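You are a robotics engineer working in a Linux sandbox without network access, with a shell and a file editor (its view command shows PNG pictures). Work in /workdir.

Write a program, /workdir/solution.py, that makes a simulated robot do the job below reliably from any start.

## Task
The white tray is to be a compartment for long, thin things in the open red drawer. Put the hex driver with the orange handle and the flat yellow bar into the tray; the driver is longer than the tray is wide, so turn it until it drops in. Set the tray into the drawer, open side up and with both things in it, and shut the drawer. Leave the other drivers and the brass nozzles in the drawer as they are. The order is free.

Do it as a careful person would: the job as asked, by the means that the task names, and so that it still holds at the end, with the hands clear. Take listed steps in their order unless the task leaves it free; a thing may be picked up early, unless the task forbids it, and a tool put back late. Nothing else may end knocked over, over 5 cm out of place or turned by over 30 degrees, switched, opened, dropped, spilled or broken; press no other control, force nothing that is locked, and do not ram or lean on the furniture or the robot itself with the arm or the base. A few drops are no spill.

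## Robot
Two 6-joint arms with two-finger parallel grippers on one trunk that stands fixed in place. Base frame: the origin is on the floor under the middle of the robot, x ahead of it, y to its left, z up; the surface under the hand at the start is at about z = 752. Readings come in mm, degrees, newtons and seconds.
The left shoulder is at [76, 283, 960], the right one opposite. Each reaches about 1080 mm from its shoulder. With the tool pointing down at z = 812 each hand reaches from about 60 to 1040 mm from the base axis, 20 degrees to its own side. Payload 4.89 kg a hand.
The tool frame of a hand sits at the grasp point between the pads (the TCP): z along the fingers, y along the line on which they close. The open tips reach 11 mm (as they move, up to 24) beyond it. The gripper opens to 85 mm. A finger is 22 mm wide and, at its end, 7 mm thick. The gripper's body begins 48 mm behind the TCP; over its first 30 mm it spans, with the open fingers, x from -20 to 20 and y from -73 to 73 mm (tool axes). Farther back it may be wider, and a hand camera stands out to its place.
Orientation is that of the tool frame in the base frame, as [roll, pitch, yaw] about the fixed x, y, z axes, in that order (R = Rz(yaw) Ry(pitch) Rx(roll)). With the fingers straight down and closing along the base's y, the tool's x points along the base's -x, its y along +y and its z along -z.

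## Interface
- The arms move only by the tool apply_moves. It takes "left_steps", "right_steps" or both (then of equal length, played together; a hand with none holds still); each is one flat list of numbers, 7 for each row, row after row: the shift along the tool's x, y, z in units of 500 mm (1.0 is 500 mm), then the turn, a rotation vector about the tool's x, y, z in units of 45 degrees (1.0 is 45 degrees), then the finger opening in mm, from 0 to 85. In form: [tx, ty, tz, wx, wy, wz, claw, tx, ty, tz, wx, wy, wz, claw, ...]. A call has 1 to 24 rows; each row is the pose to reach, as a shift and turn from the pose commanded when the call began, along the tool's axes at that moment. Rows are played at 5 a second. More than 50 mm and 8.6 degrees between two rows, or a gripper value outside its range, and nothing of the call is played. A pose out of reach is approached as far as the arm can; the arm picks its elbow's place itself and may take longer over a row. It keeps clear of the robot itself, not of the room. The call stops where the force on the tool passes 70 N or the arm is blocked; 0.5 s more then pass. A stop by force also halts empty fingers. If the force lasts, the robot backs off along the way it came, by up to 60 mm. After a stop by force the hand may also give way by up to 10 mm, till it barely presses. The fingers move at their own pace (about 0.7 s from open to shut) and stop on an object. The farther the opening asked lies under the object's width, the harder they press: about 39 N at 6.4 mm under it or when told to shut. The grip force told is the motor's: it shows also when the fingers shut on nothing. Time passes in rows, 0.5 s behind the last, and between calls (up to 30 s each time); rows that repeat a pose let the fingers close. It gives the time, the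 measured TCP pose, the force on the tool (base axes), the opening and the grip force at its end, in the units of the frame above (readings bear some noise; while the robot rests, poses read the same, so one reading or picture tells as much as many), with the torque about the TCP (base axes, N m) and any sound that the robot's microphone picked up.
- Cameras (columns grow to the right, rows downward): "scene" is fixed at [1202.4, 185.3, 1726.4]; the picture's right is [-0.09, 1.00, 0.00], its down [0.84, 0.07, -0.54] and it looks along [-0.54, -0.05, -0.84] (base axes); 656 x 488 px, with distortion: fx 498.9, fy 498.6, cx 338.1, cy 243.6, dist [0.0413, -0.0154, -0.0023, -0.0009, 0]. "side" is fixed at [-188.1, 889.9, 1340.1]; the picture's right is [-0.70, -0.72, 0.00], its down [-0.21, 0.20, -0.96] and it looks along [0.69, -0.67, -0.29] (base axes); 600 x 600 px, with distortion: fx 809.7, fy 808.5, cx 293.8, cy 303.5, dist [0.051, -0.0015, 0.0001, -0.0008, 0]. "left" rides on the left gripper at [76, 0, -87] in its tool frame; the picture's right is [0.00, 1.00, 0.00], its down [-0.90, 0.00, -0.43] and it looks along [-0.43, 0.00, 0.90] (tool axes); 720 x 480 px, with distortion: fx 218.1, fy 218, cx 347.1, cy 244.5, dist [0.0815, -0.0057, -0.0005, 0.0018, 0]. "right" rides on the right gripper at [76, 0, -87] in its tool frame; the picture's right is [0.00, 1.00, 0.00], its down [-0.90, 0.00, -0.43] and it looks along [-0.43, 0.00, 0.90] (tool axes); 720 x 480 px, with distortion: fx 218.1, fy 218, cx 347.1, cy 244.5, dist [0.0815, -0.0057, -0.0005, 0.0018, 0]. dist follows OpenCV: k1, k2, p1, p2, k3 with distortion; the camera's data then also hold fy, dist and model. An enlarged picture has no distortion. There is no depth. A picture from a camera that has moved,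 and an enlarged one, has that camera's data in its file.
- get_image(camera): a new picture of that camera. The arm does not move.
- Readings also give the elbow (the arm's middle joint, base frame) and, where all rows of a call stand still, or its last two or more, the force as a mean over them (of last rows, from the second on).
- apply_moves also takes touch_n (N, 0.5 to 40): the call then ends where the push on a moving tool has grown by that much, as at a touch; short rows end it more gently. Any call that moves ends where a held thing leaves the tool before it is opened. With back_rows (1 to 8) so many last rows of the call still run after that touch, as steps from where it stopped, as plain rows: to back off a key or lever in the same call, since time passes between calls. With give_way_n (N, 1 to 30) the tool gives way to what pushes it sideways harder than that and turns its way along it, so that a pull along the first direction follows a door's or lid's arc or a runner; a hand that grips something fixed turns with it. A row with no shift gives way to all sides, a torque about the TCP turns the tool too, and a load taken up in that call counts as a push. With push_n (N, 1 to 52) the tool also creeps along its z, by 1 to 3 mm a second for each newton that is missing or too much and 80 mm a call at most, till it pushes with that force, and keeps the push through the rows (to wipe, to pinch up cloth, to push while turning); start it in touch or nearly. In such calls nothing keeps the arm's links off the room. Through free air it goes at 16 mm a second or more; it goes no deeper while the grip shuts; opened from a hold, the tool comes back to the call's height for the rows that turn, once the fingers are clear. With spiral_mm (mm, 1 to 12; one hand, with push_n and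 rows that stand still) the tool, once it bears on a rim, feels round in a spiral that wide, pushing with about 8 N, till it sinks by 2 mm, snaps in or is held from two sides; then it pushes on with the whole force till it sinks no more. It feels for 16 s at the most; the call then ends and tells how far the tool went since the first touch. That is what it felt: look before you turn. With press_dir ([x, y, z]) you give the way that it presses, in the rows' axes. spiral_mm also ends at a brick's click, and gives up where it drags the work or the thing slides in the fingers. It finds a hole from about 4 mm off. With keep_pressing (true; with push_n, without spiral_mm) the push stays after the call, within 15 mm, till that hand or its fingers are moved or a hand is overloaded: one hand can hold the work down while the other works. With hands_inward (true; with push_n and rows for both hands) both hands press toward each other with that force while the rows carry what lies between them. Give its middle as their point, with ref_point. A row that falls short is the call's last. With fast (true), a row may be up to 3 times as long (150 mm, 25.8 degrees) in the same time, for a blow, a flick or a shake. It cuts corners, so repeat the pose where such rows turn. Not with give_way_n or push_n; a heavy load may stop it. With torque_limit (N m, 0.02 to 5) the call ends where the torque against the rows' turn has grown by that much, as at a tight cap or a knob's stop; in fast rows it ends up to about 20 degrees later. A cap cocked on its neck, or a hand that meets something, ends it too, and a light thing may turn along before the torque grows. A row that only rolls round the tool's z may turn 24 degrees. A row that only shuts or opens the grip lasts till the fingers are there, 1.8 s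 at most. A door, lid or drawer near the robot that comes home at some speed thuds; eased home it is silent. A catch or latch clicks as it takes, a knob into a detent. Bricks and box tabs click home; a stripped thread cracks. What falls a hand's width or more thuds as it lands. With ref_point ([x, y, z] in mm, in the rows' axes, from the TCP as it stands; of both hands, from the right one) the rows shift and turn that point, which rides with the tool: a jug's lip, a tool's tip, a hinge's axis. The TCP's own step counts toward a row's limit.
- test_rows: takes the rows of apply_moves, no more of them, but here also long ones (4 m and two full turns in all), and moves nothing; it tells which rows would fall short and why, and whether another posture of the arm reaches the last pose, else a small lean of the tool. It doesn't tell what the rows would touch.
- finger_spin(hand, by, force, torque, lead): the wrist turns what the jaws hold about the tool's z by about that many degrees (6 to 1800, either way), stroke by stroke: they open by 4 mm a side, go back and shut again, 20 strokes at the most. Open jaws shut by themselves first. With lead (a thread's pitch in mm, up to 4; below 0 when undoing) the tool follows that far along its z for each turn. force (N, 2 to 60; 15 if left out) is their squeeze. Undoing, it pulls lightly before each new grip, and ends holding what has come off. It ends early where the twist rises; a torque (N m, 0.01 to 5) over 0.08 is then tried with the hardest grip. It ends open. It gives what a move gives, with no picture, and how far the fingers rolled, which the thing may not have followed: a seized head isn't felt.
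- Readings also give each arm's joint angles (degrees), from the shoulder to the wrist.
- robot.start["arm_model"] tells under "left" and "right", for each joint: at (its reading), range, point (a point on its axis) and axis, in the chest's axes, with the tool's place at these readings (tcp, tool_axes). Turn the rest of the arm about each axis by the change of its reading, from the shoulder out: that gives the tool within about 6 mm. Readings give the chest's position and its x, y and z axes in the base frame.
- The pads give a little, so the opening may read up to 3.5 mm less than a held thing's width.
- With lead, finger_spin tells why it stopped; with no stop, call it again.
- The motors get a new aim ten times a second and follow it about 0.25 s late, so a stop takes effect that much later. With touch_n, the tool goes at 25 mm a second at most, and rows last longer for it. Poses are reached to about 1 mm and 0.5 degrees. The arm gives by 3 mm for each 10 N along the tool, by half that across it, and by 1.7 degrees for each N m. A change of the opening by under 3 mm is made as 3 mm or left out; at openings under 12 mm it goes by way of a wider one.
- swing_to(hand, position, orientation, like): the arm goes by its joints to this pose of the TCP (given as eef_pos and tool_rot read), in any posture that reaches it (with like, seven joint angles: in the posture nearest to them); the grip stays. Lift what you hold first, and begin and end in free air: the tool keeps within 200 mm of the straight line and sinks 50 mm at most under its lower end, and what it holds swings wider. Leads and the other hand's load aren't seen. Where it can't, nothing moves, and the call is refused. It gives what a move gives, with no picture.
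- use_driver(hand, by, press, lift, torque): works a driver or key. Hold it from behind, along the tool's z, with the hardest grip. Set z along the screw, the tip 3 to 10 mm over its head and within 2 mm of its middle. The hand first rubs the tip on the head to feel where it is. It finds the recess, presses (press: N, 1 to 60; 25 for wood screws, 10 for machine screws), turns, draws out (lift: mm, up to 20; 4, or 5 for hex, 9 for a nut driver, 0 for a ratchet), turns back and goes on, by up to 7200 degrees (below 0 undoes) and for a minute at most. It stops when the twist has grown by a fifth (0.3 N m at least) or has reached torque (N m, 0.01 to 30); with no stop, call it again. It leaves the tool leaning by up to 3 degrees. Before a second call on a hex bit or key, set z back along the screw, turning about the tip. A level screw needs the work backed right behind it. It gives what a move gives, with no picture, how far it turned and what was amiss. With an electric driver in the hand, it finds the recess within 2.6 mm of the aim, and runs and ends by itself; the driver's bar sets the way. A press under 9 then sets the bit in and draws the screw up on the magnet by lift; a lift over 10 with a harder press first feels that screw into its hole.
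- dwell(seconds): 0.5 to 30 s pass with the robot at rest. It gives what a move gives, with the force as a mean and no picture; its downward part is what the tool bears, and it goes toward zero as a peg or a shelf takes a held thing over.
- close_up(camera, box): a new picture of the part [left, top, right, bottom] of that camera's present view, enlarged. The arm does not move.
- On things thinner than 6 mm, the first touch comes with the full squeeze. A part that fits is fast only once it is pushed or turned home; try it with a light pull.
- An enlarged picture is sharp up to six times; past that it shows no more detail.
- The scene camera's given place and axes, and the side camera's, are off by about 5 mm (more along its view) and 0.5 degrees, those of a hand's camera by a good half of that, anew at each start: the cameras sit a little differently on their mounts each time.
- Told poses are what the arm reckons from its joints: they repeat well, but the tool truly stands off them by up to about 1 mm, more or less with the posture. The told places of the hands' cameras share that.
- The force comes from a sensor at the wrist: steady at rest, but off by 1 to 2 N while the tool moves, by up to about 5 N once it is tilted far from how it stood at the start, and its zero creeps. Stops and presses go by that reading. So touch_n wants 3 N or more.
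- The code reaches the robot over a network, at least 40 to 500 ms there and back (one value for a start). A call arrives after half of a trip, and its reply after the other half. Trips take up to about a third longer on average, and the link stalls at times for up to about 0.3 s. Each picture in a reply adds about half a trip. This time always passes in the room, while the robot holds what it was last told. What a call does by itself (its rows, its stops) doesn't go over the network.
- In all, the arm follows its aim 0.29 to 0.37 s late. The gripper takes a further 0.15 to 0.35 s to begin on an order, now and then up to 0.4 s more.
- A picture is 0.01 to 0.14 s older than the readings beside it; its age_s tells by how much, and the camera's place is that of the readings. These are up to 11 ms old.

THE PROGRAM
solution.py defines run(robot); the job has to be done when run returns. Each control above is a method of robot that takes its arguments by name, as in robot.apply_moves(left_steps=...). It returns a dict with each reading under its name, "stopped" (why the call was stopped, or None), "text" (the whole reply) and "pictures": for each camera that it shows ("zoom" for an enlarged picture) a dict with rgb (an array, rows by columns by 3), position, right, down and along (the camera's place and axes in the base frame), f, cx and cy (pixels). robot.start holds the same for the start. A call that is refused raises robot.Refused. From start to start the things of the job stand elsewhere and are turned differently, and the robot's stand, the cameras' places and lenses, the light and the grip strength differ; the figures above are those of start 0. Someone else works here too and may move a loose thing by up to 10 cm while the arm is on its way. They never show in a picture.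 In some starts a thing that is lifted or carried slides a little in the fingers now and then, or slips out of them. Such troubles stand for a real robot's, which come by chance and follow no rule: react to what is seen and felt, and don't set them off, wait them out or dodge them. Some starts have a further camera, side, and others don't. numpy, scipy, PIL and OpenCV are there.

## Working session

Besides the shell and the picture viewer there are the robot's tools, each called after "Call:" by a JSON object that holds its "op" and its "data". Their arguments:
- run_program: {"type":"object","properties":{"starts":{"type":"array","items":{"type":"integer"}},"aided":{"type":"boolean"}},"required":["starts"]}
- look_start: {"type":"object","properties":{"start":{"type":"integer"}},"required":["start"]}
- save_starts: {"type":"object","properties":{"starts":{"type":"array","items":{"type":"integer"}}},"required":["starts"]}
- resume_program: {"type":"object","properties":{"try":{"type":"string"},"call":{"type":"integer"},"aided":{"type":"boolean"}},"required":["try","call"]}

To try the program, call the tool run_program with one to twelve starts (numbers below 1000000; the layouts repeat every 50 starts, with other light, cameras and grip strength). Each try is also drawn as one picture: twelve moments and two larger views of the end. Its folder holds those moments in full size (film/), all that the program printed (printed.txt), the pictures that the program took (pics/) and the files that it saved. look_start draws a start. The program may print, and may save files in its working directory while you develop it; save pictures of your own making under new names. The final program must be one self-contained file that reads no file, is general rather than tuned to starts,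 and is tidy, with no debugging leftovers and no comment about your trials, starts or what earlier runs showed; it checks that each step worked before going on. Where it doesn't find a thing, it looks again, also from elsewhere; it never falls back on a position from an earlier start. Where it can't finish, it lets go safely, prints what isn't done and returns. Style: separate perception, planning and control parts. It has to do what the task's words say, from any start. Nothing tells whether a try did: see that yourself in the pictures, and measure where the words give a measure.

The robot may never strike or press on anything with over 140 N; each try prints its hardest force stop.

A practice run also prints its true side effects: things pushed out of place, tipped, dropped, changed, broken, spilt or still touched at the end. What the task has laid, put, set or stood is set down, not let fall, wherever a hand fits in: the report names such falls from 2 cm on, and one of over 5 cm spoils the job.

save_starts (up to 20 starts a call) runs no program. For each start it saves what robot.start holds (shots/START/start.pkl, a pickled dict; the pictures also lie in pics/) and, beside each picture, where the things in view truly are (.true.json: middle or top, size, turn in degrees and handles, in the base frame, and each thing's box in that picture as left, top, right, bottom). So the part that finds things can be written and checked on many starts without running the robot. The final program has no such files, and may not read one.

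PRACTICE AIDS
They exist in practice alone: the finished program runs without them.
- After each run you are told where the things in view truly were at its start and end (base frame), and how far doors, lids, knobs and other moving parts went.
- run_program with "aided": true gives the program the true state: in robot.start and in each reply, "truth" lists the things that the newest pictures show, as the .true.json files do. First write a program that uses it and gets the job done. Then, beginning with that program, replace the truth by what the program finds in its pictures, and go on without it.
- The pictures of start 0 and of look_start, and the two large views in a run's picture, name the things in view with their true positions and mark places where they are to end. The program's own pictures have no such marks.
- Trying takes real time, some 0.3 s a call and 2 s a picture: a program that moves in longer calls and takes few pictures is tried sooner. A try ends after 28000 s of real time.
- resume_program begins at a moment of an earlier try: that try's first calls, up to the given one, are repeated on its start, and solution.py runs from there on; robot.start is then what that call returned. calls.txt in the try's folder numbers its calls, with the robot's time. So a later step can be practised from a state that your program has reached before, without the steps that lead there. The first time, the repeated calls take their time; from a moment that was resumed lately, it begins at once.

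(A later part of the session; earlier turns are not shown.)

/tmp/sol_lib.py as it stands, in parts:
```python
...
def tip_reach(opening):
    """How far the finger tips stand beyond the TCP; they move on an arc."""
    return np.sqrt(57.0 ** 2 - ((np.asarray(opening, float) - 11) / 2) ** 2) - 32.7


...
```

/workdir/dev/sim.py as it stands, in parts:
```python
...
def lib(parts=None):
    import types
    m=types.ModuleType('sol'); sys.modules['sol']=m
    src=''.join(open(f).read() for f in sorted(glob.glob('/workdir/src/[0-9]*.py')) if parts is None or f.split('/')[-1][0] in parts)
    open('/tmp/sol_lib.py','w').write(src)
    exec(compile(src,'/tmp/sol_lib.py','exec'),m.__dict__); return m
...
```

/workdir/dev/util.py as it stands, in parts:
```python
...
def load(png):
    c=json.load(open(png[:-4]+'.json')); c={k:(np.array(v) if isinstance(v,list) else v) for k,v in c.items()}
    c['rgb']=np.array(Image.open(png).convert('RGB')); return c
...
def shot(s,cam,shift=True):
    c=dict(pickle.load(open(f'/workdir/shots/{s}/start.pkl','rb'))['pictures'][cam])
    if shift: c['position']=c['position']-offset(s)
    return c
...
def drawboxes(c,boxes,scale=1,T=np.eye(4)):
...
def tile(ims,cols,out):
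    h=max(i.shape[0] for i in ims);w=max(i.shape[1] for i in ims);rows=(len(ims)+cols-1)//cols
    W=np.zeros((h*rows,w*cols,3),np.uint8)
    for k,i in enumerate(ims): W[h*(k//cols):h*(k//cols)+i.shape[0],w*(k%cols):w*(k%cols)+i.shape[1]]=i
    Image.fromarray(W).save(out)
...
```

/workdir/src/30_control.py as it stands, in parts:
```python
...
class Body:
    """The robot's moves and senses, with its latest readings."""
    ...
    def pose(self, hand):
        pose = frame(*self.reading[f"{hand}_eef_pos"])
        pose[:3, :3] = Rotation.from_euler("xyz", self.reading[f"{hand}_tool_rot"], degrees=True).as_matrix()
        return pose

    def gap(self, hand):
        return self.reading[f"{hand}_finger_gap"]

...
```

```bash
cd /workdir; cat dev/tile.py dev/sim.py; P=runs/006_start0/pics; python3 dev/tile.py v/r6a.png 3 600 $P/004_zoom.png $P/008_zoom.png $P/012_zoom.png $P/015_zoom.png $P/021_zoom.png $P/024_zoom.png $P/029_zoom.png $P/033_zoom.png $P/036_zoom.png;  python3 dev/tile.py v/r6b.png 3 600 $P/042_zoom.png $P/047_zoom.png $P/051_zoom.png $P/055_zoom.png $P/058_zoom.png $P/065_zoom.png $P/068_zoom.png $P/080_zoom.png $P/083_zoom.png
```

```text
import sys
from PIL import Image, ImageDraw
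out=sys.argv[1]; cols=int(sys.argv[2]); w=int(sys.argv[3]); fs=sys.argv[4:]
ims=[Image.open(f).convert('RGB') for f in fs]
ims=[i.resize((w,int(i.height*w/i.width)),Image.LANCZOS) for i in ims]
h=max(i.height for i in ims); rows=(len(ims)+cols-1)//cols
W=Image.new('RGB',(w*cols,h*rows))
for k,i in enumerate(ims):
    ImageDraw.Draw(i).text((3,3),fs[k].split('/')[-1],fill=(255,0,255))
    W.paste(i,(w*(k%cols),h*(k//cols)))
W.save(out)
import sys,time,pickle,glob
import numpy as np
from util import truth, offset
def lib(parts=None):
    import types
    m=types.ModuleType('sol'); sys.modules['sol']=m
    src=''.join(open(f).read() for f in sorted(glob.glob('/workdir/src/[0-9]*.py')) if parts is None or f.split('/')[-1][0] in parts)
    open('/tmp/sol_lib.py','w').write(src)
    exec(compile(src,'/tmp/sol_lib.py','exec'),m.__dict__); return m
def true_world(S,s):
    off=offset(s); w=S.World(); F=S.frame
    w.bench=F(676+off[0],17+off[1]); w.drawer=F(378+off[0],17+off[1])
    for t in truth(s):
        if t['name']=='sorting tray': k=S.TRAY
        elif t['name']=='test bar': k=S.BAR
        elif t['name']=='hex driver' and t['centre'][2]>900: k=S.DRIVER
        else: continue
        w.things[k]=F(*t['centre'][:2],900,t['yaw'])
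    O=F(*off)
    w.clutter=[(O@F(x,y,900,a),(-l,l,-b,b,0,30)) for x,y,a,l,b in ((1036,310,0,18,18),(1106,370,25,18,18),(1176,280,50,18,18),(1140,120,30,27,12),(1040,525,0,42,72))]
    w.contents=[(O@F(548,y,752),(-9,9,-9,9,0,22)) for y in (-193,-157,-103,-64,-10)]+[(O@F(456,137,752,-78),(-77,77,-11,11,0,22)),(O@F(647,132,752,-77),(-77,77,-11,11,0,22))]
    return w
def desc(S,g):
    z=g.tool[:3,2]
    return f"{g.hand} {g.kind.name} tilt {np.degrees(np.arccos(-z[2])):.0f} skew {S.angle_between(g.tool,g.held):.0f} cant {np.degrees(np.arcsin(g.tool[2,1])):.0f} at {(g.tool@S.frame(z=24))[:2,3].round(0)} open {g.opening:.0f} bal {int(g.balanced)} cost {g.cost:.0f}"
def play(S,w,arms,verbose=True):
    log=[]
    for it in range(8):
        if not w.on_bench(S.TRAY) and not w.loose_tools(): return True,log
        t=time.time(); m=S.plan_move(w,arms); dt=time.time()-t
        if not m: log.append('   NO MOVE'); return False,log
        g=m.grasp; arm=arms[g.hand]
        now=S.frame(z=g.lift_height())@g.pick_pose(w)
        place,c=S.best_place(w,arm,g.kind,g.held,m.goals(w),now)
        home=w.bench@S.frame(-150,200*arm.side,1150)@S.TOOL_DOWN
        p0=S.plan_path(S.Room(w),arm,home,g.hover_pose(w),g.opening)
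        p=S.plan_carry(w,arm,g,g.held,now,place)
        log.append(f"   {desc(S,g)} -> {m.goal} {place[:2,3].round(0)} yaw {S.yaw_of(place):.0f} c {c:.0f} paths {None if p0 is None else len(p0)} {None if p is None else len(p)} t {dt:.1f}")
        if p is None or p0 is None: return False,log
        w=S.moved(w,g.kind,place)
    return False,log
if __name__=='__main__':
    S=lib('02')
    for s in map(int,sys.argv[1:]):
        st=pickle.load(open(f'/workdir/shots/{s}/start.pkl','rb'))
        arms={h:S.Arm(st,h) for h in S.HANDS}
        if s==0:
            for h in arms:
                a=arms[h]; print(a.base,a.offsets.round(1),a.upper,a.fore,a.wrist,a.tool)
        ok,log=play(S,true_world(S,s),arms); print(s,ok); print('\n'.join(log),flush=True)
```

View /workdir/v/r6a.png

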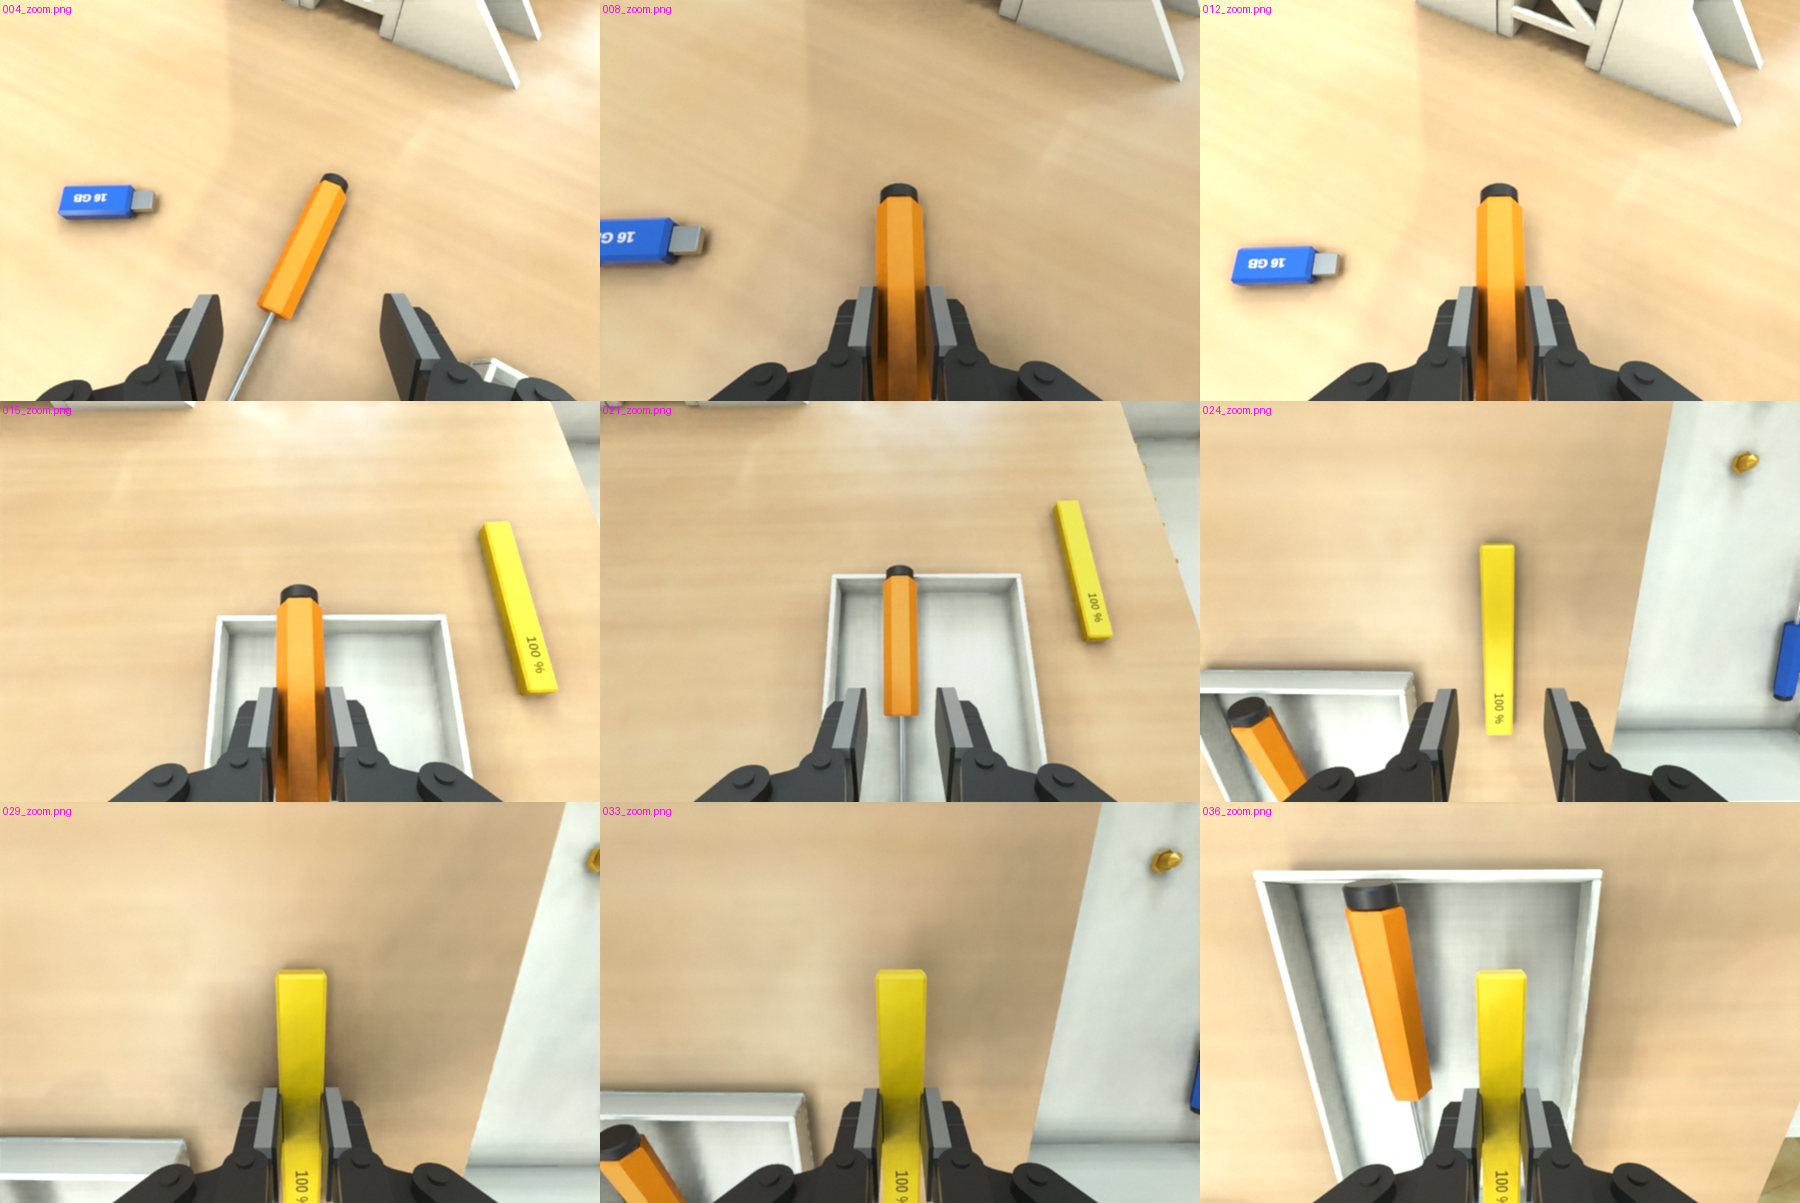

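View /workdir/v/r6b.png

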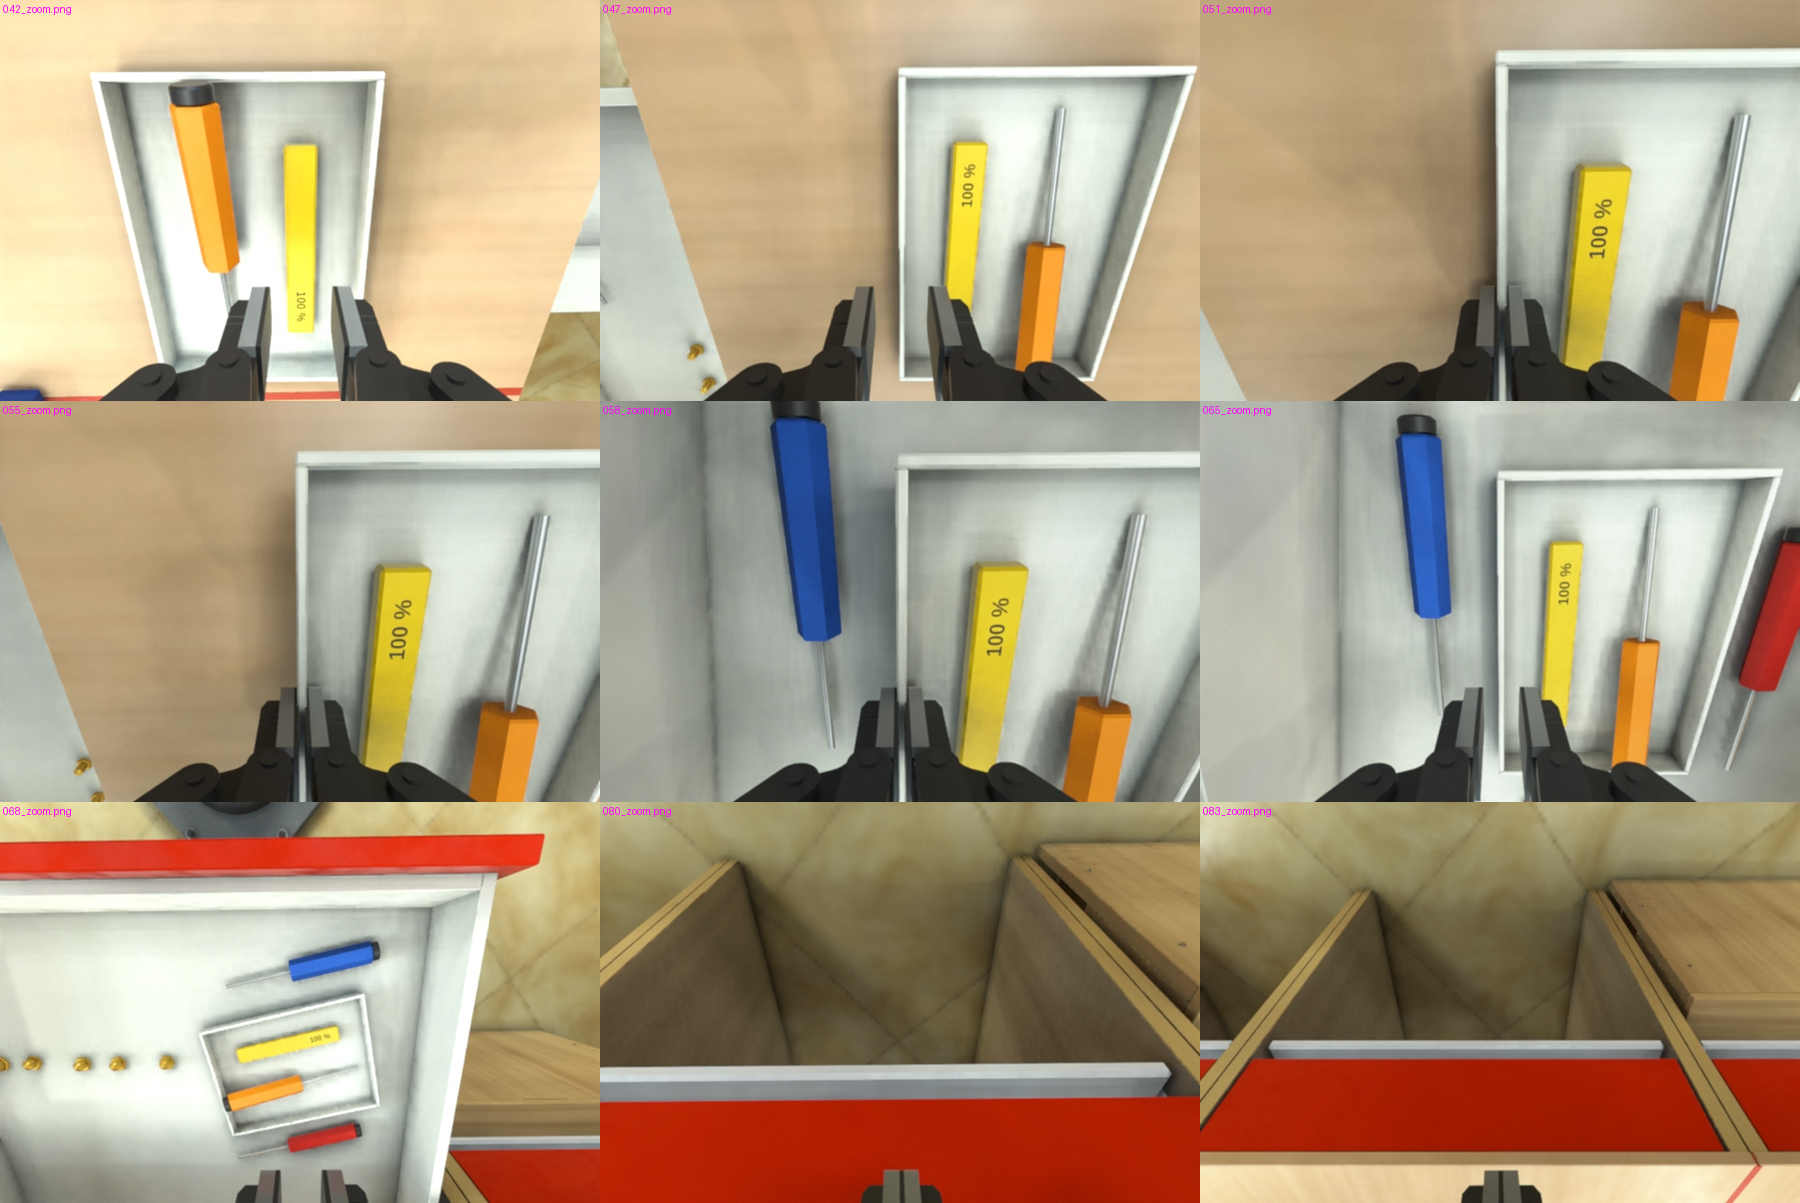

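```bash
cd /workdir; cat runs/006_start0/pics/004_zoom.json; echo; cat runs/006_start0/pics/022_left.json; echo; cd dev; cat > t5.py <<'E'
from util import *
from sim import lib
import pickle
S=lib('023')
ims=[]
for s,h in ((0,'left'),(1,'right'),(2,'left'),(3,'right')):
    st=pickle.load(open(f'/workdir/shots/{s}/start.pkl','rb'))
    c=shot(s,h,False)
    class R: start=st
    b=S.Body(R); T=b.pose(h); g=b.gap(h); tip=S.tip_reach(g)
    im=drawboxes(c,[(-11,11,g/2,g/2+7,tip-37,tip),(-11,11,-g/2-7,-g/2,tip-37,tip)],4,T)
    ims.append(im[230*4:380*4,200*4:500*4])
    print(g,tip,(np.linalg.inv(T)@np.r_[c['position'],1]).round(1))
tile(ims,2,'../v/fing.png')
E
python3 t5.py
```

```text
{"position": [992.2, 150.3, 1084.4], "right": [-0.8722, -0.489, 0.002], "down": [-0.4609, 0.8206, -0.3378], "along": [0.1635, -0.2956, -0.9413], "f": 407.5, "cx": 356.6, "cy": 311.5, "age_s": 0.033}
{"position": [876.6, 222.9, 1105.9], "right": [-0.9998, 0.0172, -0.0007], "down": [0.0165, 0.9411, -0.3377], "along": [-0.0051, -0.3377, -0.9412], "f": 218.1, "cx": 347.1, "cy": 244.5, "fy": 218.0, "dist": [0.0815, -0.0057, -0.0005, 0.0018, 0], "model": "radial", "age_s": 0.044}
85.3 10.530515842400028 [ 76.7  -0.4 -86.7   1. ]
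85.2 10.57343295834061 [ 76.8   0.3 -86.8   1. ]
85.3 10.530515842400028 [ 76.1  -0.2 -86.8   1. ]
85.1 10.616249837676392 [ 76.6  -0.5 -86.9   1. ]
```

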